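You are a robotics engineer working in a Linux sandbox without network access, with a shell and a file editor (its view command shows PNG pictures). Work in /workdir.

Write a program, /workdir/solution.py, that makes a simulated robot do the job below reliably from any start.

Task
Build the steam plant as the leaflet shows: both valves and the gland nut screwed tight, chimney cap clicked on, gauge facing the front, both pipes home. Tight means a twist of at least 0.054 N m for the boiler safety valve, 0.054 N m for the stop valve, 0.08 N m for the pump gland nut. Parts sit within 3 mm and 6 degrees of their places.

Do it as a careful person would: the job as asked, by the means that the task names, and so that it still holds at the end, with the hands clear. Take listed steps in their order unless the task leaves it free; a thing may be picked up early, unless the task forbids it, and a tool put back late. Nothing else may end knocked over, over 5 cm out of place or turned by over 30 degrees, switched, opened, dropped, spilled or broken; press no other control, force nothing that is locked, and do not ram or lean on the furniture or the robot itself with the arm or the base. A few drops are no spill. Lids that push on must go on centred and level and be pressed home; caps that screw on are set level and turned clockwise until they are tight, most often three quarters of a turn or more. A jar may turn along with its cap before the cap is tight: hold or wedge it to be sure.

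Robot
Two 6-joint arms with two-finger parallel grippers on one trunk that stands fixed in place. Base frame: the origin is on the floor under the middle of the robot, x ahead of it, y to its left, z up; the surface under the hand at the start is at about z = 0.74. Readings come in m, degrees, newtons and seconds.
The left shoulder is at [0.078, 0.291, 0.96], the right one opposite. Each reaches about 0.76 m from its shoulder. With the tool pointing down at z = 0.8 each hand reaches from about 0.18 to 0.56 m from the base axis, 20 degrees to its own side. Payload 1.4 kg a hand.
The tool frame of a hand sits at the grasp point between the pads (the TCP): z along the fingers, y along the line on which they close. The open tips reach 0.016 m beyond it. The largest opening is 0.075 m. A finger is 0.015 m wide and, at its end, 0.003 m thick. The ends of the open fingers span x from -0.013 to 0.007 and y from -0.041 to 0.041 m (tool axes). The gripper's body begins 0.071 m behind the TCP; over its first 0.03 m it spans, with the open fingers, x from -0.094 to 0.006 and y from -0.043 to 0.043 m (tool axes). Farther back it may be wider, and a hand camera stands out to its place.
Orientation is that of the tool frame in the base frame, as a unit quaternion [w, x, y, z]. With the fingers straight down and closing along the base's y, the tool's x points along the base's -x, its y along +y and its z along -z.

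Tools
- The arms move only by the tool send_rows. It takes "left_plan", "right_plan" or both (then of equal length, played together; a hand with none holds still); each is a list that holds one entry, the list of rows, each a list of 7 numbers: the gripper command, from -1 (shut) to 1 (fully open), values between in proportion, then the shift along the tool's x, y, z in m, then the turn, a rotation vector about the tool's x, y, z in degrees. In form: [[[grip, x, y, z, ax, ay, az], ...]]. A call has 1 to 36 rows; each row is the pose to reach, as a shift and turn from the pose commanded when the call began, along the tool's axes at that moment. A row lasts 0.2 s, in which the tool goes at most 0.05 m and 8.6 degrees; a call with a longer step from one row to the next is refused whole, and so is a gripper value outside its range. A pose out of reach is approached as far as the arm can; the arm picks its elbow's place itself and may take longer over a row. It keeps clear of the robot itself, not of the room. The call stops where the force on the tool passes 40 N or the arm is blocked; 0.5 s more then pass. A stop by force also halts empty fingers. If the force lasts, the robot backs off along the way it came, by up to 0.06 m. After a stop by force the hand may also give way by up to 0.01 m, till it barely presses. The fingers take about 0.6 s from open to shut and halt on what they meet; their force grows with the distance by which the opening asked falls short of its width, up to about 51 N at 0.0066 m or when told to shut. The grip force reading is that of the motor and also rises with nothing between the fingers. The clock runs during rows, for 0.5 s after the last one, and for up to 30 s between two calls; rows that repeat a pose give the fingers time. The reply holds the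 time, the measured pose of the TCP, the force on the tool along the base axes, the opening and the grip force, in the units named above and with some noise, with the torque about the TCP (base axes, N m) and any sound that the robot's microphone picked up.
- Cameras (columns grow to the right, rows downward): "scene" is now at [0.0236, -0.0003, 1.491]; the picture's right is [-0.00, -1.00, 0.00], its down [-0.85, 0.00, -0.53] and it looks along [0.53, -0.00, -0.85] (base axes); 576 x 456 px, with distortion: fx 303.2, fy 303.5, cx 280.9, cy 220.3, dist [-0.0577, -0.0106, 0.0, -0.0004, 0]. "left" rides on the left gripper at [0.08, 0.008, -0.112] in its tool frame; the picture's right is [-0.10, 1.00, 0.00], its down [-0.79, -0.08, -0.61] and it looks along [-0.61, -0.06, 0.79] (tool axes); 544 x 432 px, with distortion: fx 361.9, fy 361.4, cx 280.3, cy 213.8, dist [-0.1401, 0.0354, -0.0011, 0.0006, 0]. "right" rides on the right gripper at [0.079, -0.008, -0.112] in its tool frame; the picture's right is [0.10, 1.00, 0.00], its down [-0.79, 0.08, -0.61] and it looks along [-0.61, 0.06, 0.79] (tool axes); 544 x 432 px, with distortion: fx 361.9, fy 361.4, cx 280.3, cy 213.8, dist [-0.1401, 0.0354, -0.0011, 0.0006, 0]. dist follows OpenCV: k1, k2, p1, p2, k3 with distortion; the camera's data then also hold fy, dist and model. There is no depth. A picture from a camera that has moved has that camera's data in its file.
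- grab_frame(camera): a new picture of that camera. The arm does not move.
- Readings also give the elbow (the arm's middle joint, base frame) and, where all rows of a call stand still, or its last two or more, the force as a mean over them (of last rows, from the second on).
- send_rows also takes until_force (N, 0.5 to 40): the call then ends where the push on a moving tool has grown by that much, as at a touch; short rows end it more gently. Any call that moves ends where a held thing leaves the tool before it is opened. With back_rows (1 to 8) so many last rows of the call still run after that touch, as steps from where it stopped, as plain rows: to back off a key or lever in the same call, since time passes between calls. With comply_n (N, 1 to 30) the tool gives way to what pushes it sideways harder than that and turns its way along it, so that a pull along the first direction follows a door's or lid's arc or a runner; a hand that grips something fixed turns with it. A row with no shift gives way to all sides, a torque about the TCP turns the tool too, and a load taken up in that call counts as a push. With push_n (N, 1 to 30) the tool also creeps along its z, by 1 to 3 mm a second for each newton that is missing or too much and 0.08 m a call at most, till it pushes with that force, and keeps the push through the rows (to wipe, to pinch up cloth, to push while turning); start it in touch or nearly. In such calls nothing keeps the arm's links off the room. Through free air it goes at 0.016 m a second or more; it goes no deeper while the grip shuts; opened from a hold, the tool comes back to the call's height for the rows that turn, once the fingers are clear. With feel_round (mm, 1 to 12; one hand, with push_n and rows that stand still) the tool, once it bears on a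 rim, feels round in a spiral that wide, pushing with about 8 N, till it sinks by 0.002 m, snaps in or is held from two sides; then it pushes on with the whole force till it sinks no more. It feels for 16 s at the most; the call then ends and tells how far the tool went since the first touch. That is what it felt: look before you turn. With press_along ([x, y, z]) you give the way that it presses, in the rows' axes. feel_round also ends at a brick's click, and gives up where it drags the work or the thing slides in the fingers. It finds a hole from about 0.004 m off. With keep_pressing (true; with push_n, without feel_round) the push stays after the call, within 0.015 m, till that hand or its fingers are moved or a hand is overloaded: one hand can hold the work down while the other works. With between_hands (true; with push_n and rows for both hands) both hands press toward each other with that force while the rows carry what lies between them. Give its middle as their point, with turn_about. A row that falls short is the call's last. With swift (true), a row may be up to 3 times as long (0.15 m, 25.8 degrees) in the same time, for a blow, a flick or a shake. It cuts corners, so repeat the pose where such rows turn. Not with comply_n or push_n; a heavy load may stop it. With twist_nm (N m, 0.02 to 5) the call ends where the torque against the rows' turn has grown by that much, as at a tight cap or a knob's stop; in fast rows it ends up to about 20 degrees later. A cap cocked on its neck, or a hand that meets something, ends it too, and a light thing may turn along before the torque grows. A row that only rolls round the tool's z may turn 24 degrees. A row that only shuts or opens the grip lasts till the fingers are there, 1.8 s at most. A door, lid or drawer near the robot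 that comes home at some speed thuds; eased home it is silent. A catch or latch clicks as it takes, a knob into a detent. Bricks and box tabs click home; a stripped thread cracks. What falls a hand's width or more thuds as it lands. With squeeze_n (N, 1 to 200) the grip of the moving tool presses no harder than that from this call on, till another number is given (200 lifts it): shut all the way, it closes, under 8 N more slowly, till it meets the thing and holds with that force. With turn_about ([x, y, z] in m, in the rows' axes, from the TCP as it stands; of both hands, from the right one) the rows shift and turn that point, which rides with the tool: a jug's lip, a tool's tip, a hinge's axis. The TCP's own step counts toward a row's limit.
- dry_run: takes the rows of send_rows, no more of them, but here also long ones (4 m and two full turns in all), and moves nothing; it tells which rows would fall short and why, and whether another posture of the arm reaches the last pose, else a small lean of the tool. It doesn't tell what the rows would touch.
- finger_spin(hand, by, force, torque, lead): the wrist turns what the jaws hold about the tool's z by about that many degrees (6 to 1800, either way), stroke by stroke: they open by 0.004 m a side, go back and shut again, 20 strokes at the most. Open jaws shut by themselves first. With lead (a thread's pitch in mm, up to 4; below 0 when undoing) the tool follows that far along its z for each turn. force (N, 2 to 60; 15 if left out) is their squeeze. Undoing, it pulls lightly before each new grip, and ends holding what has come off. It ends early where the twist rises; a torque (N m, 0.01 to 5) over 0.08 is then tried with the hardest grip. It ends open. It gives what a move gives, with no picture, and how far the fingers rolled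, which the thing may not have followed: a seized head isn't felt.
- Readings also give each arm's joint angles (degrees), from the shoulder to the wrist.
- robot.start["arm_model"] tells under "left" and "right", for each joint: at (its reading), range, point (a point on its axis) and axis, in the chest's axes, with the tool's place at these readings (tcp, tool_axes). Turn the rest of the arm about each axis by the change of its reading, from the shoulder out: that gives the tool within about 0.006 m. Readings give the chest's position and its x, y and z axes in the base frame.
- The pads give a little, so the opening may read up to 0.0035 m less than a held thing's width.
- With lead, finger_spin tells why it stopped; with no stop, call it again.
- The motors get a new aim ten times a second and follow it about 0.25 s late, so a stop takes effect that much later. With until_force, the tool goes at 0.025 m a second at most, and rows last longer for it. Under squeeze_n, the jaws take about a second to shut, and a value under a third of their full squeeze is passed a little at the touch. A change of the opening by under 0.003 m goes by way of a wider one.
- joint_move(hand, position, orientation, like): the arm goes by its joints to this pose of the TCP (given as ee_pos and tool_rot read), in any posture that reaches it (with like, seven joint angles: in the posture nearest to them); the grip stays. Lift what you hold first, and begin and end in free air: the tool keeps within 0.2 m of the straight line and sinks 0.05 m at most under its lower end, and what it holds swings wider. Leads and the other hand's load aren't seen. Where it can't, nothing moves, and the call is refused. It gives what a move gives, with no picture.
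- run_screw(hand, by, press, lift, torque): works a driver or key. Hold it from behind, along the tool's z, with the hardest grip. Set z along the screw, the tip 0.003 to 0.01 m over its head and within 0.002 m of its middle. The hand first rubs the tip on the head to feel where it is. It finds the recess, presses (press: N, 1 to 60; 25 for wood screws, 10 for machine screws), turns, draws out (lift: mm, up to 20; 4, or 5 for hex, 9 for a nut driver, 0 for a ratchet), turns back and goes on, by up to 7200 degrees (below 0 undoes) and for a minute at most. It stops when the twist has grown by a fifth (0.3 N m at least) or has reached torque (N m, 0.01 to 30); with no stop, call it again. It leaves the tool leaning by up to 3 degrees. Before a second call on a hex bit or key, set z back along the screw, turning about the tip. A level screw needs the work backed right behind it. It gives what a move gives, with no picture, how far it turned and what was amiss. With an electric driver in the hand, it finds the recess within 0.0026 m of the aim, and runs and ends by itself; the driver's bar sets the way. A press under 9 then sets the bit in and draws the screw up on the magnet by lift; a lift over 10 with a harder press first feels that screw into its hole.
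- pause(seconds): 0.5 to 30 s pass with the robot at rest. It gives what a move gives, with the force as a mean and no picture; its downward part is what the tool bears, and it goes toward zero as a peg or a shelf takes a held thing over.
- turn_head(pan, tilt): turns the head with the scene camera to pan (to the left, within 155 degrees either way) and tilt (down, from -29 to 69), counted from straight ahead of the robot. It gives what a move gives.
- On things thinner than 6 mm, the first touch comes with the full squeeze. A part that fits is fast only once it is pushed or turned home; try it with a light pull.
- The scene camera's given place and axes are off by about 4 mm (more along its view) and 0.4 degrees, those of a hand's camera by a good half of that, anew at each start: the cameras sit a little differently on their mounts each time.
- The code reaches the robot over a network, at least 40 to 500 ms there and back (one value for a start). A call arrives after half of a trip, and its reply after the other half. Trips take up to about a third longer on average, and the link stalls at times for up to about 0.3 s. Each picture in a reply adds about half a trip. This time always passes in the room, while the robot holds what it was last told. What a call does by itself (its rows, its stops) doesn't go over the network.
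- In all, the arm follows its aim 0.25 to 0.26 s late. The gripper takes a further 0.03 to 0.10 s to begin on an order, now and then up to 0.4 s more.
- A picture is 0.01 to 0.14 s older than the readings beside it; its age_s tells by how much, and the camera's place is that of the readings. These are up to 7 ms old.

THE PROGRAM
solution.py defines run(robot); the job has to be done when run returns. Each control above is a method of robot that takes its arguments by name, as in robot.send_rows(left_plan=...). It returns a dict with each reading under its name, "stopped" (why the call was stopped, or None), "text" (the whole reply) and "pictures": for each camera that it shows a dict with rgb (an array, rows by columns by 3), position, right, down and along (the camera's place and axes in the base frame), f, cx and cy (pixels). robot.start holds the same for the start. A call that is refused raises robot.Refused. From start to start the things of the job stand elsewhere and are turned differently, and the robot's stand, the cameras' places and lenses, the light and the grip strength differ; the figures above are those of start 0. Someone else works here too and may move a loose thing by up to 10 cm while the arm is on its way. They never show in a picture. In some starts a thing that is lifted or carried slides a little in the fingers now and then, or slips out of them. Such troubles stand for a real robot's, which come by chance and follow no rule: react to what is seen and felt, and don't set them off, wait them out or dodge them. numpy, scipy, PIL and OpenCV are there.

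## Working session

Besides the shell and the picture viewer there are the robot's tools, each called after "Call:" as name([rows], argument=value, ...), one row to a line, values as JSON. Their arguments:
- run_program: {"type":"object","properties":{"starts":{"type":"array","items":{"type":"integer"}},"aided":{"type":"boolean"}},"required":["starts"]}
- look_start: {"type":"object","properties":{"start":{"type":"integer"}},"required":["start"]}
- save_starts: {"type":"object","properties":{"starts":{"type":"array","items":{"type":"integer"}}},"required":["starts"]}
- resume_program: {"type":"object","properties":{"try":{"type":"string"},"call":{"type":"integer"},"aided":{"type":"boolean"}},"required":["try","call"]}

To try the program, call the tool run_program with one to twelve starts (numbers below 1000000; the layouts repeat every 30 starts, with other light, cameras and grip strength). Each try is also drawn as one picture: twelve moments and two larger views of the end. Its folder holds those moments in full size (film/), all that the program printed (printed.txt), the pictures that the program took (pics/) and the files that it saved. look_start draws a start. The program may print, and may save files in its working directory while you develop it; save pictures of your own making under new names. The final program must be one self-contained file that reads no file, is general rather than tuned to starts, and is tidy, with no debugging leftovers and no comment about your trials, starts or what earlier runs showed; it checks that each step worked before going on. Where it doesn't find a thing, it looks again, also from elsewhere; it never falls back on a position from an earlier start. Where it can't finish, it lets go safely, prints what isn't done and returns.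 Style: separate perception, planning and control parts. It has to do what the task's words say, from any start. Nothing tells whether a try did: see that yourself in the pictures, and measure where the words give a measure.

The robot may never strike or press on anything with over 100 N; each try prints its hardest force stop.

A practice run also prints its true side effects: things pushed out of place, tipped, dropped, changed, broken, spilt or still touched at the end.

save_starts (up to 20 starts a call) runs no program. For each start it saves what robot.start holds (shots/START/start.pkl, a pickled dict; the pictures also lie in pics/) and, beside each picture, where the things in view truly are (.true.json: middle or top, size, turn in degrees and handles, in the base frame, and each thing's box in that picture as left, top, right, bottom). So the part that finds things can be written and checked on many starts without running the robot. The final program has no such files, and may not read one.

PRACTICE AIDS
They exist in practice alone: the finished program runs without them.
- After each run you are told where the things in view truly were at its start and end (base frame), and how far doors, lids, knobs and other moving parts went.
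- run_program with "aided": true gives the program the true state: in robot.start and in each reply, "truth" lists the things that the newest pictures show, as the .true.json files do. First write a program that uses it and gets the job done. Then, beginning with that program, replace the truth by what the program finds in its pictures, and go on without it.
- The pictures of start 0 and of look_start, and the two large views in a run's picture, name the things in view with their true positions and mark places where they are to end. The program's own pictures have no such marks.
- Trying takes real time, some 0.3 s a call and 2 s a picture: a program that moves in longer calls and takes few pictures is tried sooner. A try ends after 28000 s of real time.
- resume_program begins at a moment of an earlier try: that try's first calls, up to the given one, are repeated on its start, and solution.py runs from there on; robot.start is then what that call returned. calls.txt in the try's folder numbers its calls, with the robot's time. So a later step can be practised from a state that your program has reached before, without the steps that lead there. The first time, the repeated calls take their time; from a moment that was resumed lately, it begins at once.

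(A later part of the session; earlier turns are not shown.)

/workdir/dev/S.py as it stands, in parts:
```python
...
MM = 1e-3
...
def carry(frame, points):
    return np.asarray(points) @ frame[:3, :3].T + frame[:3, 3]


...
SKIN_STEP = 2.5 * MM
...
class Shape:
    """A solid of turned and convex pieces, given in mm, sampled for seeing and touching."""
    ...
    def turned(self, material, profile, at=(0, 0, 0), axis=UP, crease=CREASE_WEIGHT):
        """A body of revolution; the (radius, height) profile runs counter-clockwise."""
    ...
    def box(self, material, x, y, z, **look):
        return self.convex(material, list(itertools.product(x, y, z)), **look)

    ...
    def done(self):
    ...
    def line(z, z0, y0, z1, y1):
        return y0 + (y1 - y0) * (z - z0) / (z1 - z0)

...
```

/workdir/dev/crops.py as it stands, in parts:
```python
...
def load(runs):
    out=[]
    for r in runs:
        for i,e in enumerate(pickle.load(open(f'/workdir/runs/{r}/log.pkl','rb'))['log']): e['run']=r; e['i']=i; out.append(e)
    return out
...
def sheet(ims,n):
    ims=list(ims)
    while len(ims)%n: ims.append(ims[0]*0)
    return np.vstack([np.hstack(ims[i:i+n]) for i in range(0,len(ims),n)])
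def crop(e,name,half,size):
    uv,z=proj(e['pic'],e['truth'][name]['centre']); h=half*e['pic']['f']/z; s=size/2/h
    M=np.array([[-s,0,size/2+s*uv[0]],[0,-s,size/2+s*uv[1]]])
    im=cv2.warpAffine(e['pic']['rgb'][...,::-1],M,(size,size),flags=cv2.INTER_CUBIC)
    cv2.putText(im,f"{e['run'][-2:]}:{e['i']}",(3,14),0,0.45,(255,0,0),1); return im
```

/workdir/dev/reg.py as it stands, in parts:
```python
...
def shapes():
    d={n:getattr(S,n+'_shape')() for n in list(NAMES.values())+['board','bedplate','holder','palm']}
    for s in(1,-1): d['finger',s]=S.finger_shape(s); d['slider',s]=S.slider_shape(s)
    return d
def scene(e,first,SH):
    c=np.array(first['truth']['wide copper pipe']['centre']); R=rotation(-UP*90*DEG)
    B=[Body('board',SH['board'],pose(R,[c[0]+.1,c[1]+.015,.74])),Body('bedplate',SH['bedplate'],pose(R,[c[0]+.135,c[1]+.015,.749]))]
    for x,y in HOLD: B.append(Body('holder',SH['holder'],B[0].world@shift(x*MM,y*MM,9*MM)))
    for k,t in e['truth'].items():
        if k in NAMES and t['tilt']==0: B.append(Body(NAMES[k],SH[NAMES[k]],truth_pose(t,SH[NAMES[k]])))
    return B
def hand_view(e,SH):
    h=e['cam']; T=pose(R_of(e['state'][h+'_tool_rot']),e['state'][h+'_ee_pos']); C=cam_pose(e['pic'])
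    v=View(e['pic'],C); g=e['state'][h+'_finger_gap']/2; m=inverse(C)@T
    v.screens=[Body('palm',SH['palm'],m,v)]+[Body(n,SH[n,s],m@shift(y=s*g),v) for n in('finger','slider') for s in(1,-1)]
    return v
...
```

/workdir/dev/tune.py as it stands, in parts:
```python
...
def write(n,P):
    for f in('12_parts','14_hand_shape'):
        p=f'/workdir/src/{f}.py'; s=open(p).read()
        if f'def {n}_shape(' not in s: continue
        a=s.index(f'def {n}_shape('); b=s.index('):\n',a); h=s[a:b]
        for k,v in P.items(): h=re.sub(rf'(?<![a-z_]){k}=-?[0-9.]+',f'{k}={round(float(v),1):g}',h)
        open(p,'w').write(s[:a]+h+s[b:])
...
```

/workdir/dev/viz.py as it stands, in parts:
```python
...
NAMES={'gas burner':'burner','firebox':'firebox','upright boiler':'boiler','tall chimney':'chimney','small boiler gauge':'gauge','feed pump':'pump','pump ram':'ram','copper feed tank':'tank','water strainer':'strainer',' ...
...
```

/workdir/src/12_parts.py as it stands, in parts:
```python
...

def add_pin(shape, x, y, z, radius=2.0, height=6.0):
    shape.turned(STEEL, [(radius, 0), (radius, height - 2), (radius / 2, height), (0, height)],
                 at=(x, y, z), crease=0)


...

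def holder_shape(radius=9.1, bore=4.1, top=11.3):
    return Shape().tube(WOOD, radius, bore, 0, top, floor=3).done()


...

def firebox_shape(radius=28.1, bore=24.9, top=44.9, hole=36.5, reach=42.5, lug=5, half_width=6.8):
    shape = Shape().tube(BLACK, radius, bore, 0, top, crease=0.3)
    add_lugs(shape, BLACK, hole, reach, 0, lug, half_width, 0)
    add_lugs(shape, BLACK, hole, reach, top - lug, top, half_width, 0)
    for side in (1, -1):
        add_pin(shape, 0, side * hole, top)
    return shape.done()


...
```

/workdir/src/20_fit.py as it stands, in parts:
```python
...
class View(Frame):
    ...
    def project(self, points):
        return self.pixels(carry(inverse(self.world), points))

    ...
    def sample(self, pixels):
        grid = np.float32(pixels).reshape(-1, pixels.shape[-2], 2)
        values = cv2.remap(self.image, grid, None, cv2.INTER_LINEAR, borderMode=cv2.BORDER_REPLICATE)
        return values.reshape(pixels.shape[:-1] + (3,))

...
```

```bash
cd /workdir/dev; for f in dl.py kin.py crops.py viz.py reg.py tune.py show.py tab.py build.py; do echo "#### $f"; cat $f; done; cat ../solution.py
```

```text
#### dl.py
"""development helpers"""
import numpy as np, time, os, pickle
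from scipy.spatial.transform import Rotation as Rot
def R_of(q): return Rot.from_quat([q[1],q[2],q[3],q[0]]).as_matrix()
def q_of(R):
    q=Rot.from_matrix(R).as_quat(); return [float(q[3]),float(q[0]),float(q[1]),float(q[2])]
DOWN=np.diag([-1.,1,-1])
def rz(a): return Rot.from_euler('z',a,degrees=True).as_matrix()
def ry(a): return Rot.from_euler('y',a,degrees=True).as_matrix()
def rx(a): return Rot.from_euler('x',a,degrees=True).as_matrix()
def tool(yaw,pitch): return rz(yaw)@ry(-pitch)@DOWN
CAM={'left':np.array([0.08,0.008,-0.112]),'right':np.array([0.079,-0.008,-0.112])}
AL={'left':np.array([-0.61,-0.06,0.79]),'right':np.array([-0.61,0.06,0.79])}
class D:
    def __init__(s,robot):
        s.r=robot; s.last=dict(robot.start); s.log=[]; s.n=0; s.truth={}
        s.upd(robot.start)
    def upd(s,r):
        for t in r.get('truth',[]): s.truth[t['name']]=t
    def call(s,name,**k):
        try: r=getattr(s.r,name)(**k)
        except s.r.Refused as e:
            print(name,'REFUSED',str(e)[:200]); return None
        s.upd(r)
        if 'left_ee_pos' in r: s.last=r
        if r['stopped']: print(name,'stopped',r['stopped'])
        return r
    def jm(s,hand,p,R): return s.call('joint_move',hand=hand,position=[float(x) for x in p],orientation=q_of(R))
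    def shot(s,cam,tag=''):
        r=s.call('grab_frame',camera=cam)
        s.log.append(dict(tag=tag,cam=cam,pic=r['pictures'][cam],truth=dict(s.truth),state={k:v for k,v in s.last.items() if k not in('pictures','truth','text')}))
        return r['pictures'][cam]
    def look(s,hand,target,yaw,pitch,dist,tag='',up=0.0):
        R=tool(yaw,pitch); a=R@AL[hand]
        p=np.array(target)-a*dist-R@CAM[hand]+np.array([0,0,up])
        if s.jm(hand,p,R) is None: return None
        s.call('pause',seconds=0.5)
        return s.shot(hand,tag)
    def save(s): pickle.dump(dict(log=s.log,start={k:v for k,v in s.r.start.items()}),open('log.pkl','wb'))
from kin import *
def look2(d,hand,target,az,pitch,dist,tag,zmin=0.83,off=0.0):
    """az: view azimuth relative to the radial direction"""
    k=Kin(d.r.start,hand); b=k.p[0]
    yaw=np.degrees(np.arctan2(target[1]-b[1],target[0]-b[0]))+az
    R=tool(yaw,pitch); a=R@AL[hand]; up=R@np.array([0.79,0,0.61])
    a=a*np.cos(np.radians(off))+up*np.sin(np.radians(off))
    for dd in np.arange(dist,dist+0.2,0.01):
        p=np.array(target)-a*dd-R@CAM[hand]
        q,e=k.ik(mk(R,p),np.radians([0,30,70,60,90,0]),0.03)
        if e<1e-3 and p[2]>zmin and (p+R@CAM[hand])[2]>zmin+0.02: break
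    else: print('no view',tag,az,pitch); return
    if d.jm(hand,p,R) is None: return None
    d.call('pause',seconds=0.5)
    return d.shot(hand,tag)
class M:
    """tracks commanded pose"""
    def __init__(s,d,hand,p,R):
        s.d=d; s.h=hand; d.jm(hand,p,R); s.T=mk(R,p); s.g=1.0; s.k=Kin(d.r.start,hand); s.rec=[]
    def rows(s,Ts,gs=None):
        out=[]
        for i,T in enumerate(Ts):
            Dl=np.linalg.inv(s.T)@T
            out.append([float(s.g if gs is None else gs[i])]+[float(x) for x in np.r_[Dl[:3,3],np.degrees(logR(Dl[:3,:3]))]])
        return out
    def go(s,T,hold=0,step=0.04,tag='',**k):
        w=logR(s.T[:3,:3].T@T[:3,:3]); n=int(max(1,np.ceil(np.linalg.norm(T[:3,3]-s.T[:3,3])/step),np.ceil(np.degrees(np.linalg.norm(w))/8)))
        Ts=[mk(s.T[:3,:3]@rod(w*f),s.T[:3,3]*(1-f)+T[:3,3]*f) for f in np.arange(1,n+1)/n]+[T]*hold
        return s.send(Ts,tag=tag,**k)
    def send(s,Ts,gs=None,tag='',**k):
        r=s.d.call('send_rows',**{s.h+'_plan':[s.rows(Ts,gs)]},**k); s.T=Ts[-1].copy()
        s.rec.append(dict(tag=tag,cmd=s.T.copy(),**{a:b for a,b in r.items() if a not in('pictures','truth')})); return r
    def by(s,v,**k):
        T=s.T.copy(); T[:3,3]+=v; return s.go(T,**k)
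#### kin.py
import numpy as np
from scipy.spatial.transform import Rotation as Rot
def rod(w):
    th=np.linalg.norm(w)
    if th<1e-12: return np.eye(3)
    k=w/th; K=np.array([[0,-k[2],k[1]],[k[2],0,-k[0]],[-k[1],k[0],0]])
    return np.eye(3)+np.sin(th)*K+(1-np.cos(th))*K@K
def logR(R): return Rot.from_matrix(R).as_rotvec()
IDX=[0,1,3,4,5,6]
class Kin:
    def __init__(s,start,hand):
        m=start['arm_model'][hand]; C=np.array(start['chest axes']).T; c=np.array(start['chest position'])
        s.q0=np.radians(np.array(m['at'])[IDX]); s.lim=np.radians(np.array(m['range'])[IDX])
        s.p=np.array(m['point'])[IDX]@C.T+c; a=np.array(m['axis'])[IDX]@C.T; s.a=a/np.linalg.norm(a,axis=1)[:,None]
        s.T0=np.eye(4); s.T0[:3,3]=C@m['tcp']+c
        u,_,vt=np.linalg.svd(C@np.array(m['tool_axes']).T); s.T0[:3,:3]=u@vt
    def fk(s,q,full=False):
        R=np.eye(3); t=np.zeros(3); P=[];A=[]
        for i in range(6):
            P.append(R@s.p[i]+t); A.append(R@s.a[i])
            Ri=rod(s.a[i]*(q[i]-s.q0[i])); t=t+R@(s.p[i]-Ri@s.p[i]); R=R@Ri
        T=np.eye(4); T[:3,:3]=R@s.T0[:3,:3]; T[:3,3]=R@s.T0[:3,3]+t
        return (T,np.array(P),np.array(A)) if full else T
    def ik(s,T,q=None,margin=0.0,n=60):
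        q=(s.q0 if q is None else q).copy()
        for _ in range(n):
            F,P,A=s.fk(q,True)
            e=np.r_[T[:3,3]-F[:3,3],0.2*logR(T[:3,:3]@F[:3,:3].T)]
            if np.linalg.norm(e)<1e-5: break
            J=np.vstack([np.cross(A,F[:3,3]-P).T,0.2*A.T])
            dq=np.linalg.solve(J.T@J+1e-5*np.eye(6),J.T@e); m=np.abs(dq).max()
            q=np.clip(q+dq*min(1,0.4/m),s.lim[:,0]+margin,s.lim[:,1]-margin)
        return q,np.linalg.norm(e)
def mk(R,p):
    T=np.eye(4); T[:3,:3]=R; T[:3,3]=p; return T
#### crops.py
import cv2,numpy as np,pickle,sys
def load(runs):
    out=[]
    for r in runs:
        for i,e in enumerate(pickle.load(open(f'/workdir/runs/{r}/log.pkl','rb'))['log']): e['run']=r; e['i']=i; out.append(e)
    return out
def proj(p,X):
    R=np.array([p['right'],p['down'],p['along']]); c=(np.array(X)-p['position'])@R.T
    x=c[...,:2]/c[...,2:]; r2=(x**2).sum(-1,keepdims=True); x=x*(1+p['dist'][0]*r2+p['dist'][1]*r2**2)
    return x*[p['f'],p['fy']]+[p['cx'],p['cy']],c[...,2]
def sheet(ims,n):
    ims=list(ims)
    while len(ims)%n: ims.append(ims[0]*0)
    return np.vstack([np.hstack(ims[i:i+n]) for i in range(0,len(ims),n)])
def crop(e,name,half,size):
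    uv,z=proj(e['pic'],e['truth'][name]['centre']); h=half*e['pic']['f']/z; s=size/2/h
    M=np.array([[-s,0,size/2+s*uv[0]],[0,-s,size/2+s*uv[1]]])
    im=cv2.warpAffine(e['pic']['rgb'][...,::-1],M,(size,size),flags=cv2.INTER_CUBIC)
    cv2.putText(im,f"{e['run'][-2:]}:{e['i']}",(3,14),0,0.45,(255,0,0),1); return im
#### viz.py
import os; os.environ.setdefault('OPENBLAS_NUM_THREADS','1')
from S import *
import S
from crops import load,sheet
np.set_printoptions(precision=2,suppress=True,linewidth=200)
NAMES={'gas burner':'burner','firebox':'firebox','upright boiler':'boiler','tall chimney':'chimney','small boiler gauge':'gauge','feed pump':'pump','pump ram':'ram','copper feed tank':'tank','water strainer':'strainer','feed tank lid':'lid','wide copper pipe':'wide_pipe','narrow copper pipe':'narrow_pipe','boiler safety valve':'safety_valve','stop valve':'stop_valve','copper chimney cap':'cap','pump gland nut':'nut'}
def cam_pose(p):
    u,_,vt=np.linalg.svd(np.array([p['right'],p['down'],p['along']]).T); return pose(u@vt,p['position'])
def draw(view,outlines,centre=None,half=None,size=400,color=(0,255,0),flip=True,rgb=None,label=''):
    if centre is None: uv=view.size/2; s=size/view.size[0]; shape=(size,int(size*view.size[1]/view.size[0]))
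    else:
        uv=view.project(centre); z=carry(inverse(view.world),centre)[2]; s=size/2/(half*view.focal[0]/z); shape=(size,size)
    if flip: s=-s
    M=np.array([[s,0,shape[0]/2-s*uv[0]],[0,s,shape[1]/2-s*uv[1]]])
    src=np.uint8(view.image.clip(0,255)) if rgb is None else rgb
    im=cv2.warpAffine(np.ascontiguousarray(src[...,::-1]),M,shape,flags=cv2.INTER_CUBIC)
    for o in outlines:
        if not len(o): continue
        o.place()
        for p,r in zip(o.pixels@M[:,:2].T+M[:,2],o.rim):
            cv2.circle(im,(int(p[0]*16),int(p[1]*16)),8,color if r else (255,255,0),-1,cv2.LINE_AA,4)
    cv2.putText(im,label,(3,14),0,0.45,(255,0,0),1)
    return im
def truth_pose(t,shape):
    R=rotation(UP*t['yaw']*DEG); return pose(R,np.array(t['centre'])-R@shape.middle)
#### reg.py
"""register logged hand pictures against the true scene"""
from viz import *
from dl import R_of
import pickle,time
HOLD=[(-65,-100),(-10,-100),(40,-100),(92,-100),(128,-100),(-200,-30)]
def shapes():
    d={n:getattr(S,n+'_shape')() for n in list(NAMES.values())+['board','bedplate','holder','palm']}
    for s in(1,-1): d['finger',s]=S.finger_shape(s); d['slider',s]=S.slider_shape(s)
    return d
def scene(e,first,SH):
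    c=np.array(first['truth']['wide copper pipe']['centre']); R=rotation(-UP*90*DEG)
    B=[Body('board',SH['board'],pose(R,[c[0]+.1,c[1]+.015,.74])),Body('bedplate',SH['bedplate'],pose(R,[c[0]+.135,c[1]+.015,.749]))]
    for x,y in HOLD: B.append(Body('holder',SH['holder'],B[0].world@shift(x*MM,y*MM,9*MM)))
    for k,t in e['truth'].items():
        if k in NAMES and t['tilt']==0: B.append(Body(NAMES[k],SH[NAMES[k]],truth_pose(t,SH[NAMES[k]])))
    return B
def hand_view(e,SH):
    h=e['cam']; T=pose(R_of(e['state'][h+'_tool_rot']),e['state'][h+'_ee_pos']); C=cam_pose(e['pic'])
    v=View(e['pic'],C); g=e['state'][h+'_finger_gap']/2; m=inverse(C)@T
    v.screens=[Body('palm',SH['palm'],m,v)]+[Body(n,SH[n,s],m@shift(y=s*g),v) for n in('finger','slider') for s in(1,-1)]
    return v
def register(v,B):
    v.loosen(information(8*MM,3*DEG))
    best=None; C=v.local.copy()
    for roll in(-3,0,3):
        v.local=C@turn(UP,roll*DEG)
        sc=sum(o.slide(45,3.0) for o in(Outline(v,b,B,4) for b in B) if len(o)>3)
        if np.isscalar(sc): return None
        if best is None or sc.max()>best[0]: best=(sc.max(),v.local.copy(),best_shift(sc))
    d=best[2]/v.focal; v.local=best[1]@pose(rotation([d[1],-d[0],0]))
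    o,c=fit([(v,b) for b in B],[v],B,spreads=(7,4,2,1,0.7))
    n=sum(len(x) for x in o.values())
    return o,c[0],sum(x.support()*len(x) for x in o.values())/max(n,1)
if __name__=='__main__':
    import sys
    SH=shapes()
    for run in sys.argv[1:]:
        L=load([run]); out={}
        for e in L:
            if e['cam']=='scene' or e['tag'] in('leaf','grip','self'): continue
            v=hand_view(e,SH); B=scene(e,L[0],SH); r=register(v,B)
            if r: out[e['i']]=(v.local,r[1],r[2])
        pickle.dump(out,open(f'/workdir/runs/{run}/reg.pkl','wb'))
        print(run,len(out),np.percentile([x[2] for x in out.values()],[10,30,50,70,90]))
#### tune.py
"""bundle adjustment of shape parameters; rewrites defaults in src"""
from reg import *
import inspect,re,sys
FIX={'board':['half_x','half_y','top'],'bedplate':['half_x','half_y']}
def defaults(n): return {k:p.default for k,p in inspect.signature(getattr(S,n+'_shape')).parameters.items() if p.default is not inspect._empty}
def perturbed(n,P,k,base,*a):
    for d in(1e-3,-1e-3,3e-3):
        s=getattr(S,n+'_shape')(*a,**{**P,k:P[k]+d})
        if len(s.limbs)==len(base.limbs):
            j=cKDTree(np.c_[s.edges[:,:3],abs(s.edges[:,3:6])*1e-3,(s.edges[:,6:9]+s.edges[:,9:12])*1e-3]).query(np.c_[base.edges[:,:3],abs(base.edges[:,3:6])*1e-3,(base.edges[:,6:9]+base.edges[:,9:12])*1e-3])
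            if j[0].max()<2e-5: s.edges=s.edges[j[1]]; return s,d
    return None
def write(n,P):
    for f in('12_parts','14_hand_shape'):
        p=f'/workdir/src/{f}.py'; s=open(p).read()
        if f'def {n}_shape(' not in s: continue
        a=s.index(f'def {n}_shape('); b=s.index('):\n',a); h=s[a:b]
        for k,v in P.items(): h=re.sub(rf'(?<![a-z_]){k}=-?[0-9.]+',f'{k}={round(float(v),1):g}',h)
        open(p,'w').write(s[:a]+h+s[b:])
if __name__=='__main__':
    names=list(NAMES.values())+['bedplate','holder']
    P={n:defaults(n) for n in names}; P0={n:dict(P[n]) for n in names}
    keys=[(n,k) for n in names for k in P[n] if k not in FIX.get(n,[])]; KI={k:i for i,k in enumerate(keys)}
    runs=sys.argv[2:]; SH=shapes(); data=[]; inst={}
    for run in runs:
        L=load([run]); G=pickle.load(open(f'/workdir/runs/{run}/reg.pkl','rb'))
        for i,g in G.items():
            if g[2]<0.45 or (L[i]['tag']=='step' and i%6): continue
            B=[]
            for b in scene(L[i],L[0],SH):
                key=(run,b.name,tuple(b.local.round(4).ravel()))
                if key not in inst:
                    inst[key]=b; b.loosen(information([.35*MM,.35*MM,.2*MM],[.15*DEG,.15*DEG,.6*DEG]) if b.name not in('board','bedplate','holder') else information(.01*MM,.01*DEG) if b.name!='holder' else information([1*MM,1*MM,.05*MM],.01*DEG)); b.slot=len(keys)+6*(len(inst)-1)
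                B.append(inst[key])
            data.append([L[i],g[0],B])
    N=len(keys)+6*len(inst); print(len(data),N)
    for spread in eval(sys.argv[1]):
        for n in names: SH[n]=getattr(S,n+'_shape')(**P[n])
        for b in inst.values(): b.shape=SH[b.name]
        PS={(n,k):perturbed(n,P[n],k,SH[n]) for n,k in keys}
        H=np.zeros((N,N)); g=np.zeros(N); sup=[]
        for d in data:
            e,C,B=d; v=hand_view(e,SH); v.loosen(information(8*MM,3*DEG)); v.local=C
            O,_=fit([(v,b) for b in B],[v],B,spreads=(max(spread,1.2),spread),rounds=2); d[1]=v.local
            Hc=v.info.copy(); gc=np.zeros(6); W=np.zeros((N,6))
            for (_,b),o in O.items():
                if len(o)<5: continue
                m,w=o.match(spread); gr=o.gradient(); X=carry(b.world,o.points); w=w/EDGE_NOISE**2
                def J6(F): l=gr@F[:3,:3]; return np.c_[l,cross(carry(inverse(F),X),l)]
                Jc=-J6(v.world); cols=[J6(b.world)]; idx=list(range(b.slot,b.slot+6)); eye=carry(inverse(b.world),v.world[:3,3]); gl=gr@b.world[:3,:3]
                if np.linalg.norm(eye)<0.3:
                  for k in P.get(b.name,[]):
                    if PS.get((b.name,k)): s,dd=PS[b.name,k]; cols.append(dot(s.outline(eye)[0][o.index]-o.points,gl)[:,None]/dd); idx.append(KI[b.name,k])
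                J=np.hstack(cols); H[np.ix_(idx,idx)]+=(J.T*w)@J; g[idx]+=(J.T*w)@m; W[idx]+=(J.T*w)@Jc; Hc+=(Jc.T*w)@Jc; gc+=(Jc.T*w)@m
                sup.append((w.sum()*EDGE_NOISE**2,o.weight.sum()))
            nz=np.flatnonzero(abs(W).sum(1)); K=W[nz]@np.linalg.inv(Hc); H[np.ix_(nz,nz)]-=K@W[nz].T; g[nz]-=K@gc
        for (n,k),i in KI.items(): H[i,i]+=4; g[i]-=4*(P[n][k]-P0[n][k])
        for b in inst.values(): s=slice(b.slot,b.slot+6); H[s,s]+=b.info*4; g[s]-=4*b.info@twist_between(b.prior,b.local)
        x=1.5*np.linalg.solve(H,g)
        for (n,k),i in KI.items(): P[n][k]+=x[i]
        for b in inst.values(): b.local=b.local@twist_to_pose(x[b.slot:b.slot+6])
        sup=np.sum(sup,0); print(spread,sup[0]/sup[1],abs(x[:len(keys)]).max(),[k for k in PS if not PS[k]],flush=True)
    for n in names: print(n,' '.join(f'{k}={v:.1f}' for k,v in P[n].items())); write(n,P[n])
    print([np.round(carry(inverse(inst[k0].world),b.local[:3,3])*1e3,1).tolist() for k,b in inst.items() for k0 in inst if k0[:2]==(k[0],'board') and b.name=='holder' and k[0]==runs[0]])
    for run in runs:
        G=pickle.load(open(f'/workdir/runs/{run}/reg.pkl','rb'))
        for e,C,B in data:
            if e['run']==run: G[e['i']]=(C,)+G[e['i']][1:]
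        pickle.dump(G,open(f'/workdir/runs/{run}/reg.pkl','wb'))
#### show.py
from reg import *
import sys
SH=shapes(); ims=[]; D={}
for spec in sys.argv[3:]:
    r,i,n=spec.split(':'); run={'0':'009_start0'}.get(r,'008_start'+r); i=int(i)
    if run not in D: D[run]=(load([run]),pickle.load(open(f'/workdir/runs/{run}/reg.pkl','rb')))
    L,G=D[run]; e=L[i]; v=hand_view(e,SH); v.local=G[i][0]; B=scene(e,L[0],SH)
    if n[0]=='@':
        b=B[1]; c=carry(b.world,np.array(eval(n[1:]))*MM); h=0.03; O=[Outline(v,b,B)]
    else:
        b=[x for x in B if x.name==n][0]; b.loosen(information(.5*MM,.5*DEG)); fit([(v,b)],[b],B,(2,1,.7)); c=b.middle; h=b.shape.radius*0.95
        O=[Outline(v,x,B,3) for x in B if x is b or x.name=='holder']
    ims.append(draw(v,O,c,h,int(sys.argv[1]),rgb=e['pic']['rgb'],label=spec))
cv2.imwrite('/tmp/a.png',sheet(ims,int(sys.argv[2])))
#### tab.py
import json,glob,collections
T=collections.defaultdict(dict)
for s in range(40):
    for c in ['scene','left','right']:
        d=json.load(open(f'shots/{s}/pics/000_{c}.true.json'))
        for t in d['things']:
            T[t['name']][s]=t
for n,d in T.items():
    print('==',n)
    for s in sorted(d):
        t=d[s]
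        if s<30 or (s-30) not in d: print(s,t['centre'],t['yaw'],t['tilt'],t['foot_top_z'], t['size'] if s==min(d) else '', {k:v for k,v in t.items() if k not in('name','centre','yaw','tilt','foot_top_z','size','box')} or '')
#### build.py
import glob,sys
def source(skip=()):
    return '\n'.join(open(f).read().rstrip('\n')+'\n' for f in sorted(glob.glob('/workdir/src/*.py')))
if __name__=='__main__':
    open('/workdir/dev/S.py','w').write(source())
    if len(sys.argv)>1: open('/workdir/solution.py','w').write(source())
import sys; sys.path.insert(0,'/workdir/dev')
from dl import *
def run(robot):
    d=D(robot)
    R=M(d,'right',[0.25,-0.45,1.0],tool(0,0)); L=M(d,'left',[0.3,0.35,1.0],tool(0,0))
    d.call('turn_head',pan=0,tilt=52); d.shot('scene')
    c=np.array(d.truth['wide copper pipe']['centre'])+[0.135,0.015,0]
    L.go(mk(tool(-25,25),[c[0]-0.05,c[1]+0.09,0.98]))
    L.go(mk(tool(-25,25),[c[0]-0.03,c[1]+0.07,0.86]))
    d.shot('left','step')
    for ax in range(3):
        for sg,n in((1,8),(-1,16),(1,8)):
            for i in range(n):
                L.by(np.eye(3)[ax]*sg*0.0015,tag=f'step{ax}')
                if i%4==3: d.shot('left','step')
    for i in range(3):
        r=d.call('pause',seconds=2); L.rec.append(dict(tag='pause',cmd=L.T.copy(),**{a:b for a,b in r.items() if a not in('pictures','truth')}))
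    L.by(np.array([0,0,0.12]))
    L.go(mk(tool(0,45),[0.42,0.4,1.0])); R.go(mk(tool(0,45),[0.42,-0.4,1.0]))
    for g in(1,0.5,0,-0.5,-1,1):
        for m in(L,R):
            m.g=g; m.go(m.T,hold=4,tag='grip'); d.shot(m.h,'grip')
    R.go(mk(tool(45,50),[0.42,-0.15,0.98]))
    for yaw,pitch,roll in((0,0,0),(-30,20,0),(0,0,-90),(0,0,70),(-45,50,0),(-45,85,0),(-45,50,-90)):
        L.go(mk(tool(yaw,pitch)@rz(roll),[0.45 if pitch>10 else 0.38,0.08,0.93]),hold=1,tag='self'); d.shot('right','self'); d.shot('scene','self')
    pickle.dump(L.rec,open('rec.pkl','wb'))
    d.save()
```

View /workdir/start0/pics/000_scene.png

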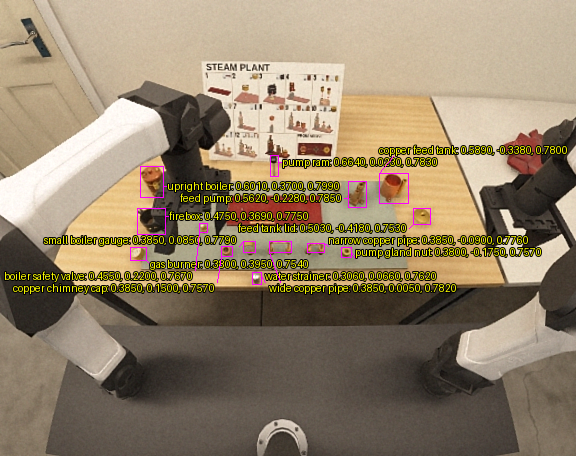

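```bash
cd /workdir/dev; python3 - <<'E'
import re
p='/workdir/src/12_parts.py'; s=open(p).read()
a=s.index('def add_pin'); b=s.index('def holder_shape')
s=s[:a]+'''def add_pin(shape, x, y, z, radius, height, taper):
    shape.turned(STEEL, [(radius, 0), (radius, height - taper), (radius / 2, height), (0, height)],
                 at=(x, y, z), crease=0)


def board_shape(half_x=360, half_y=150, top=9):
    return Shape(6 * MM, 15 * MM).box(MAT, (-half_x, half_x), (-half_y, half_y), (0, top)).done()


def bedplate_shape(half_x=140, half_y=55, top=7, boiler_x=-95, pump_x=11, tank_x=98,
                   boiler_pin=36, pump_pin=19, tank_pin=32, pin=2.4, pin_height=7, taper=2):
    shape = Shape(3 * MM, 5 * MM).box(ENAMEL, (-half_x, half_x), (-half_y, half_y), (0, top))
    shape.edge_step, shape.skin_step = 0.8 * MM, SKIN_STEP
    add_pin(shape, boiler_x, 0, top, pin, pin_height, taper)
    for x, y in (boiler_x, boiler_pin), (pump_x, pump_pin), (tank_x, tank_pin):
        add_pin(shape, x, y, top, pin, pin_height, taper)
        add_pin(shape, x, -y, top, pin, pin_height, taper)
    return shape.done()


'''+s[b:]
s=s.replace("add_pin(shape, 0, side * hole, top)","add_pin(shape, 0, side * hole, top, pin, pin_height, 2)").replace("lug=5, half_width=6.8):","lug=5, half_width=6.8,\n                  pin=2.4, pin_height=7):")
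open(p,'w').write(s)
E
python3 build.py; python3 - <<'E'
import sys; sys.path.insert(0,'/workdir/dev')
from reg import *
for run in ['008_start15','008_start21','008_start16','008_start24','009_start0']:
    L=load([run]); G=pickle.load(open(f'/workdir/runs/{run}/reg.pkl','rb'))
    print(run,[(e['i'],e['tag'][:12],round(G[e['i']][2],2)) for e in L if e['i'] in G and ('bed' in e['tag'] or 'plate' in e['tag'] or 'pin' in e['tag'])], set(e['tag'] for e in L))
    print([ (k,v) for k,v in L[-1]['truth'].items() if k not in NAMES])
E
```

```text
008_start15 [(34, 'bedL', 0.47), (35, 'bedL', 0.57), (36, 'bedL', 0.56), (37, 'bedL', 0.48), (69, 'bedM', 0.48), (70, 'bedM', 0.56), (71, 'bedM', 0.54), (72, 'bedM', 0.51), (73, 'bedR', 0.44), (74, 'bedR', 0.55), (75, 'bedR', 0.54), (76, 'bedR', 0.54)] {'', 'firebox', 'bedM', 'small boiler gauge', 'boiler safety valve', 'tall chimney', 'bedL', 'feed pump', 'pump gland nut', 'stop valve', 'water strainer', 'bedR', 'leaf', 'feed tank lid', 'upright boiler', 'wide copper pipe', 'cup', 'gas burner', 'copper chimney cap', 'copper feed tank', 'narrow copper pipe', 'pump ram'}
[('bedL', {'centre': array([0.47, 0.12, 0.76])}), ('bedM', {'centre': array([0.47, 0.02, 0.76])}), ('bedR', {'centre': array([ 0.47, -0.07,  0.76])}), ('cup', {'centre': array([ 0.54, -0.16,  0.76])})]
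008_start21 [(35, 'bedL', 0.44), (36, 'bedL', 0.64), (37, 'bedL', 0.54), (38, 'bedL', 0.54), (39, 'bedM', 0.43), (40, 'bedM', 0.48), (41, 'bedM', 0.54), (42, 'bedM', 0.32), (43, 'bedR', 0.59), (44, 'bedR', 0.55), (45, 'bedR', 0.54), (46, 'bedR', 0.31)] {'', 'firebox', 'bedM', 'small boiler gauge', 'boiler safety valve', 'tall chimney', 'bedL', 'feed pump', 'pump gland nut', 'stop valve', 'water strainer', 'bedR', 'feed tank lid', 'upright boiler', 'wide copper pipe', 'cup', 'gas burner', 'copper chimney cap', 'copper feed tank', 'narrow copper pipe', 'pump ram'}
[('bedL', {'centre': array([0.52, 0.21, 0.76])}), ('bedM', {'centre': array([0.52, 0.12, 0.76])}), ('bedR', {'centre': array([0.52, 0.02, 0.76])}), ('cup', {'centre': array([ 0.58, -0.06,  0.76])})]
008_start16 [(32, 'bedL', 0.44), (33, 'bedL', 0.59), (34, 'bedL', 0.59), (35, 'bedL', 0.54), (70, 'bedM', 0.47), (71, 'bedM', 0.38), (72, 'bedM', 0.53), (73, 'bedM', 0.46), (74, 'bedR', 0.44), (75, 'bedR', 0.59), (76, 'bedR', 0.59), (77, 'bedR', 0.54)] {'', 'firebox', 'bedM', 'small boiler gauge', 'boiler safety valve', 'tall chimney', 'bedL', 'feed pump', 'pump gland nut', 'stop valve', 'water strainer', 'bedR', 'leaf', 'feed tank lid', 'upright boiler', 'wide copper pipe', 'cup', 'gas burner', 'copper chimney cap', 'copper feed tank', 'narrow copper pipe', 'pump ram'}
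[('bedL', {'centre': array([0.47, 0.07, 0.76])}), ('bedM', {'centre': array([ 0.47, -0.03,  0.76])}), ('bedR', {'centre': array([ 0.47, -0.12,  0.76])}), ('cup', {'centre': array([ 0.54, -0.21,  0.76])})]
008_start24 [(41, 'bedL', 0.41), (42, 'bedL', 0.57), (43, 'bedL', 0.48), (44, 'bedL', 0.52), (45, 'bedM', 0.39), (46, 'bedM', 0.45), (47, 'bedM', 0.47), (48, 'bedM', 0.4), (75, 'bedR', 0.47), (76, 'bedR', 0.56), (77, 'bedR', 0.62), (78, 'bedR', 0.5)] {'', 'firebox', 'bedM', 'small boiler gauge', 'boiler safety valve', 'tall chimney', 'bedL', 'feed pump', 'pump gland nut', 'stop valve', 'water strainer', 'bedR', 'leaf', 'feed tank lid', 'upright boiler', 'wide copper pipe', 'cup', 'gas burner', 'copper chimney cap', 'copper feed tank', 'narrow copper pipe', 'pump ram'}
[('bedL', {'centre': array([0.47, 0.17, 0.76])}), ('bedM', {'centre': array([0.47, 0.07, 0.76])}), ('bedR', {'centre': array([ 0.47, -0.03,  0.76])}), ('cup', {'centre': array([ 0.54, -0.11,  0.76])})]
009_start0 [] {'', 'step', 'self', 'grip'}
[]
```

```bash
cd /workdir/dev; python3 - <<'E'
from crops import *
L=load(['008_start21']); L2=load(['008_start15'])
ims=[e['pic']['rgb'][::-1,::-1,::-1] for e in [L[35],L[36],L[38],L[43],L[44],L[46]]]
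cv2.imwrite('/tmp/a.png',sheet(ims,3))
E
```

```text
(no output)
```

View /tmp/a.png

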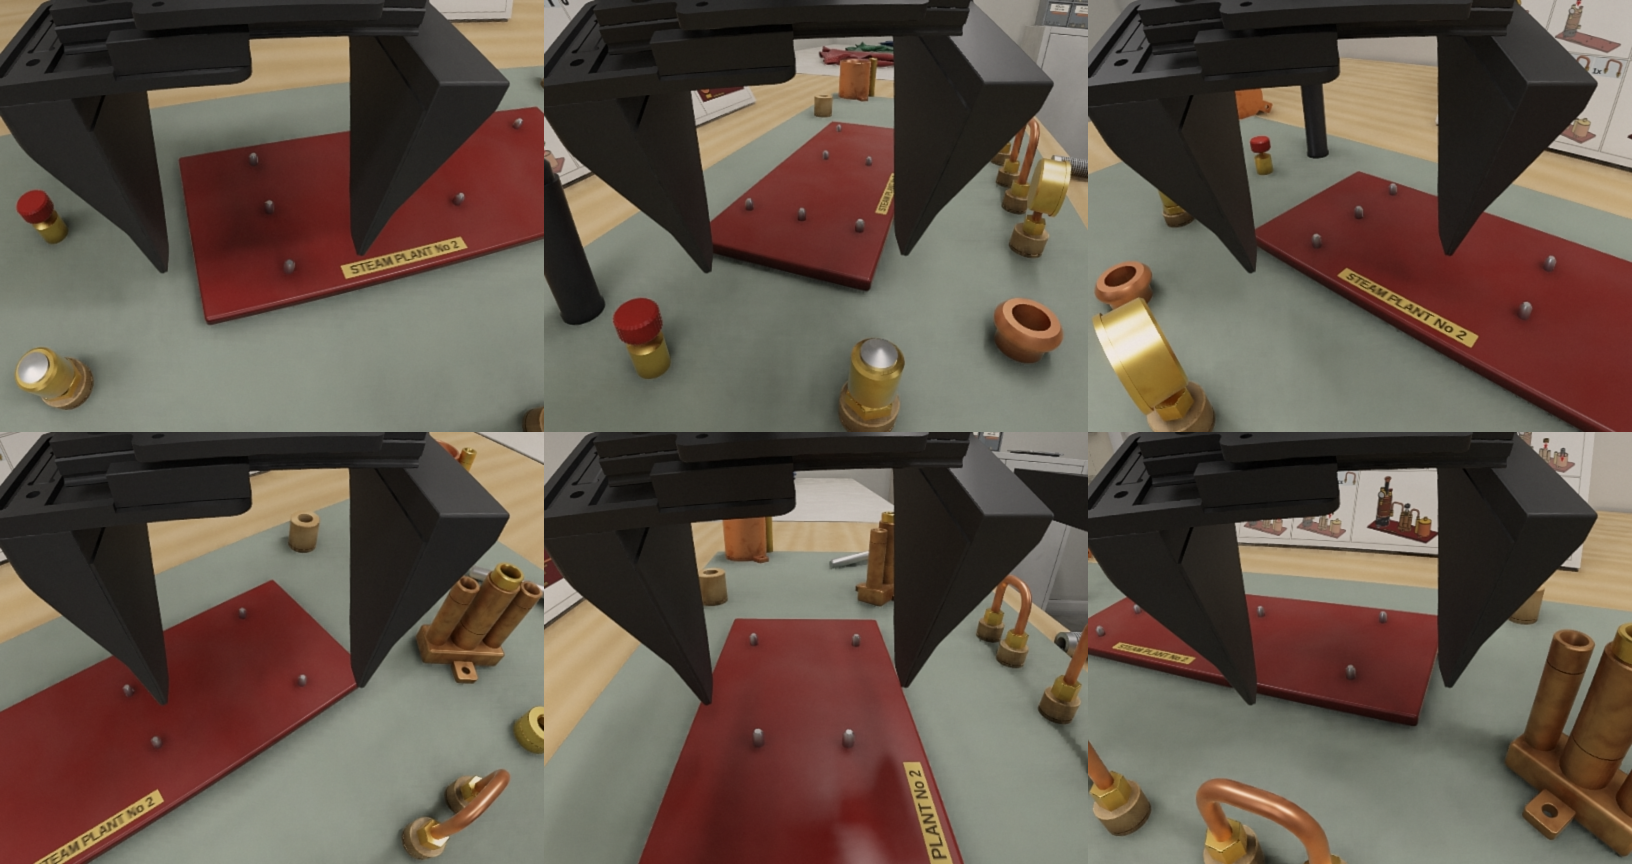

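```bash
cd /workdir/dev; (time python3 reg.py 008_start15 008_start21 008_start16 008_start24 009_start0) 2>&1 | tail -9; python3 - <<'E'
from reg import *
SH=shapes(); ims=[]
run='008_start21'; L=load([run]); G=pickle.load(open(f'/workdir/runs/{run}/reg.pkl','rb'))
for i in (35,36,38,43,44,46):
    e=L[i]; v=hand_view(e,SH); v.local=G[i][0]; B=scene(e,L[0],SH)
    X,Y=np.meshgrid(np.arange(-160,160,.4),np.arange(70,-70,-.4)); P=carry(B[1].world,np.stack([X,Y,X*0+7],-1)*MM)
    im=np.uint8(v.sample(v.project(P)))[...,::-1].copy()
    for x in range(-160,160,20): cv2.line(im,(int((x+160)/.4),0),(int((x+160)/.4),8),(255,255,255))
    cv2.rectangle(im,(int(20/.4),int(15/.4)),(int(300/.4),int(125/.4)),(0,255,0))
    for x,y in [(-95,0),(-95,36),(-95,-36),(11,19),(11,-19),(98,32),(98,-32)]: cv2.circle(im,(int((x+160)/.4),int((70-y)/.4)),6,(0,255,0))
    ims.append(im)
cv2.imwrite('/tmp/a.png',sheet(ims,2))
E
```

```text
008_start15 76 [0.56 0.63 0.67 0.71 0.76]
008_start21 75 [0.59 0.7  0.72 0.73 0.78]
008_start16 77 [0.5  0.64 0.67 0.72 0.78]
008_start24 78 [0.51 0.59 0.64 0.7  0.8 ]
009_start0 25 [0.57 0.57 0.59 0.59 0.6 ]

real	1m50.304s
user	1m46.886s
sys	0m2.081s
```

View /tmp/a.png

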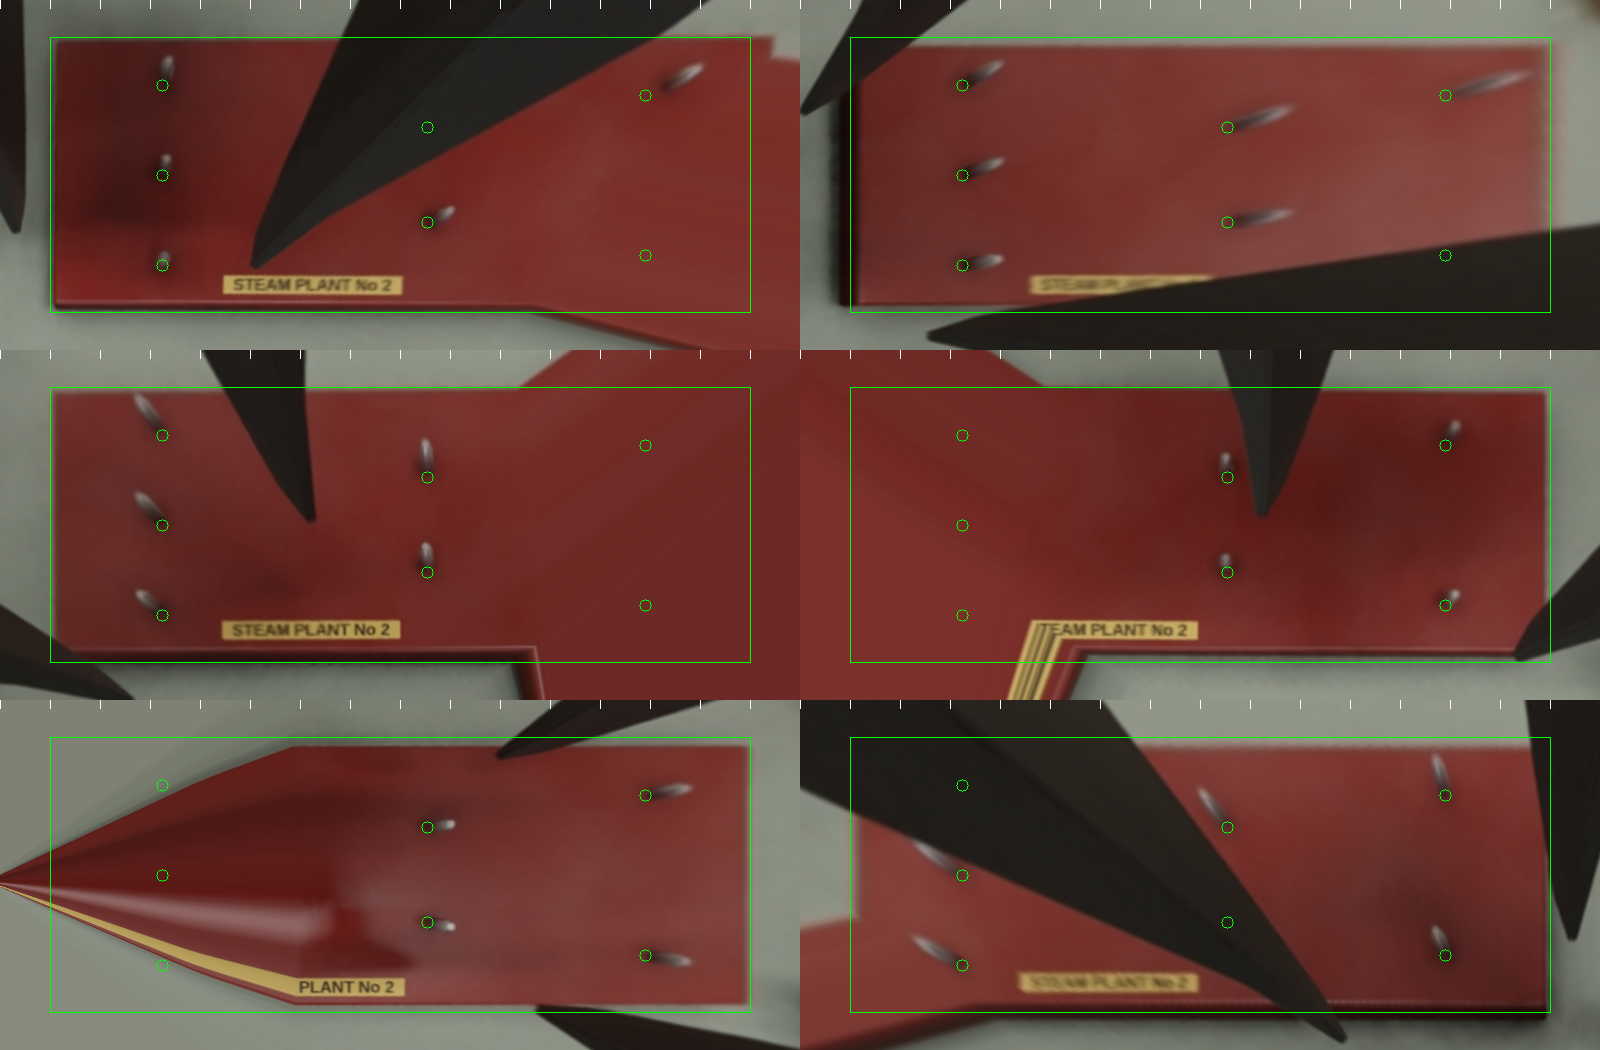

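```bash
cd /workdir/dev; python3 - <<'E'
from crops import *
ims=[]
for run in ['008_start15','008_start21','008_start16','008_start24']:
    L=load([run])
    for e in L:
        if e['tag']=='boiler safety valve' and run in('008_start24','008_start15'): ims.append(crop(e,e['tag'],0.022,260))
for run in ['008_start15']:
    L=load([run])
    for e in L:
        if e['tag'] in('stop valve','cup','pump gland nut'): ims.append(crop(e,e['tag'],0.022,260))
print(len(ims))
cv2.imwrite('/tmp/a.png',sheet(ims[:24],6))
ims=[]
for run in ['008_start15','008_start21','008_start16','008_start24']:
    L=load([run])
    for e in L:
        if e['tag'] in('pump ram',): ims.append(crop(e,e['tag'],0.05,320)); t=e['truth']['pump ram']
    print(t)
cv2.imwrite('/tmp/b.png',sheet(ims[:15],5))
E
```

```text
20
{'name': 'pump ram', 'centre': [0.604, -0.033, 0.749], 'size': [0.024, 0.024, 0.086], 'yaw': -177.0, 'tilt': 85, 'foot_top_z': [0.728, 0.769]}
{'name': 'pump ram', 'centre': [0.455, -0.186, 0.758], 'size': [0.024, 0.024, 0.086], 'yaw': -61.0, 'tilt': 85, 'foot_top_z': [0.74, 0.776]}
{'name': 'pump ram', 'centre': [0.411, -0.21, 0.758], 'size': [0.024, 0.024, 0.086], 'yaw': -83.0, 'tilt': 85, 'foot_top_z': [0.74, 0.776]}
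{'name': 'pump ram', 'centre': [0.603, 0.032, 0.749], 'size': [0.024, 0.024, 0.086], 'yaw': 6.0, 'tilt': 85, 'foot_top_z': [0.731, 0.767]}
```

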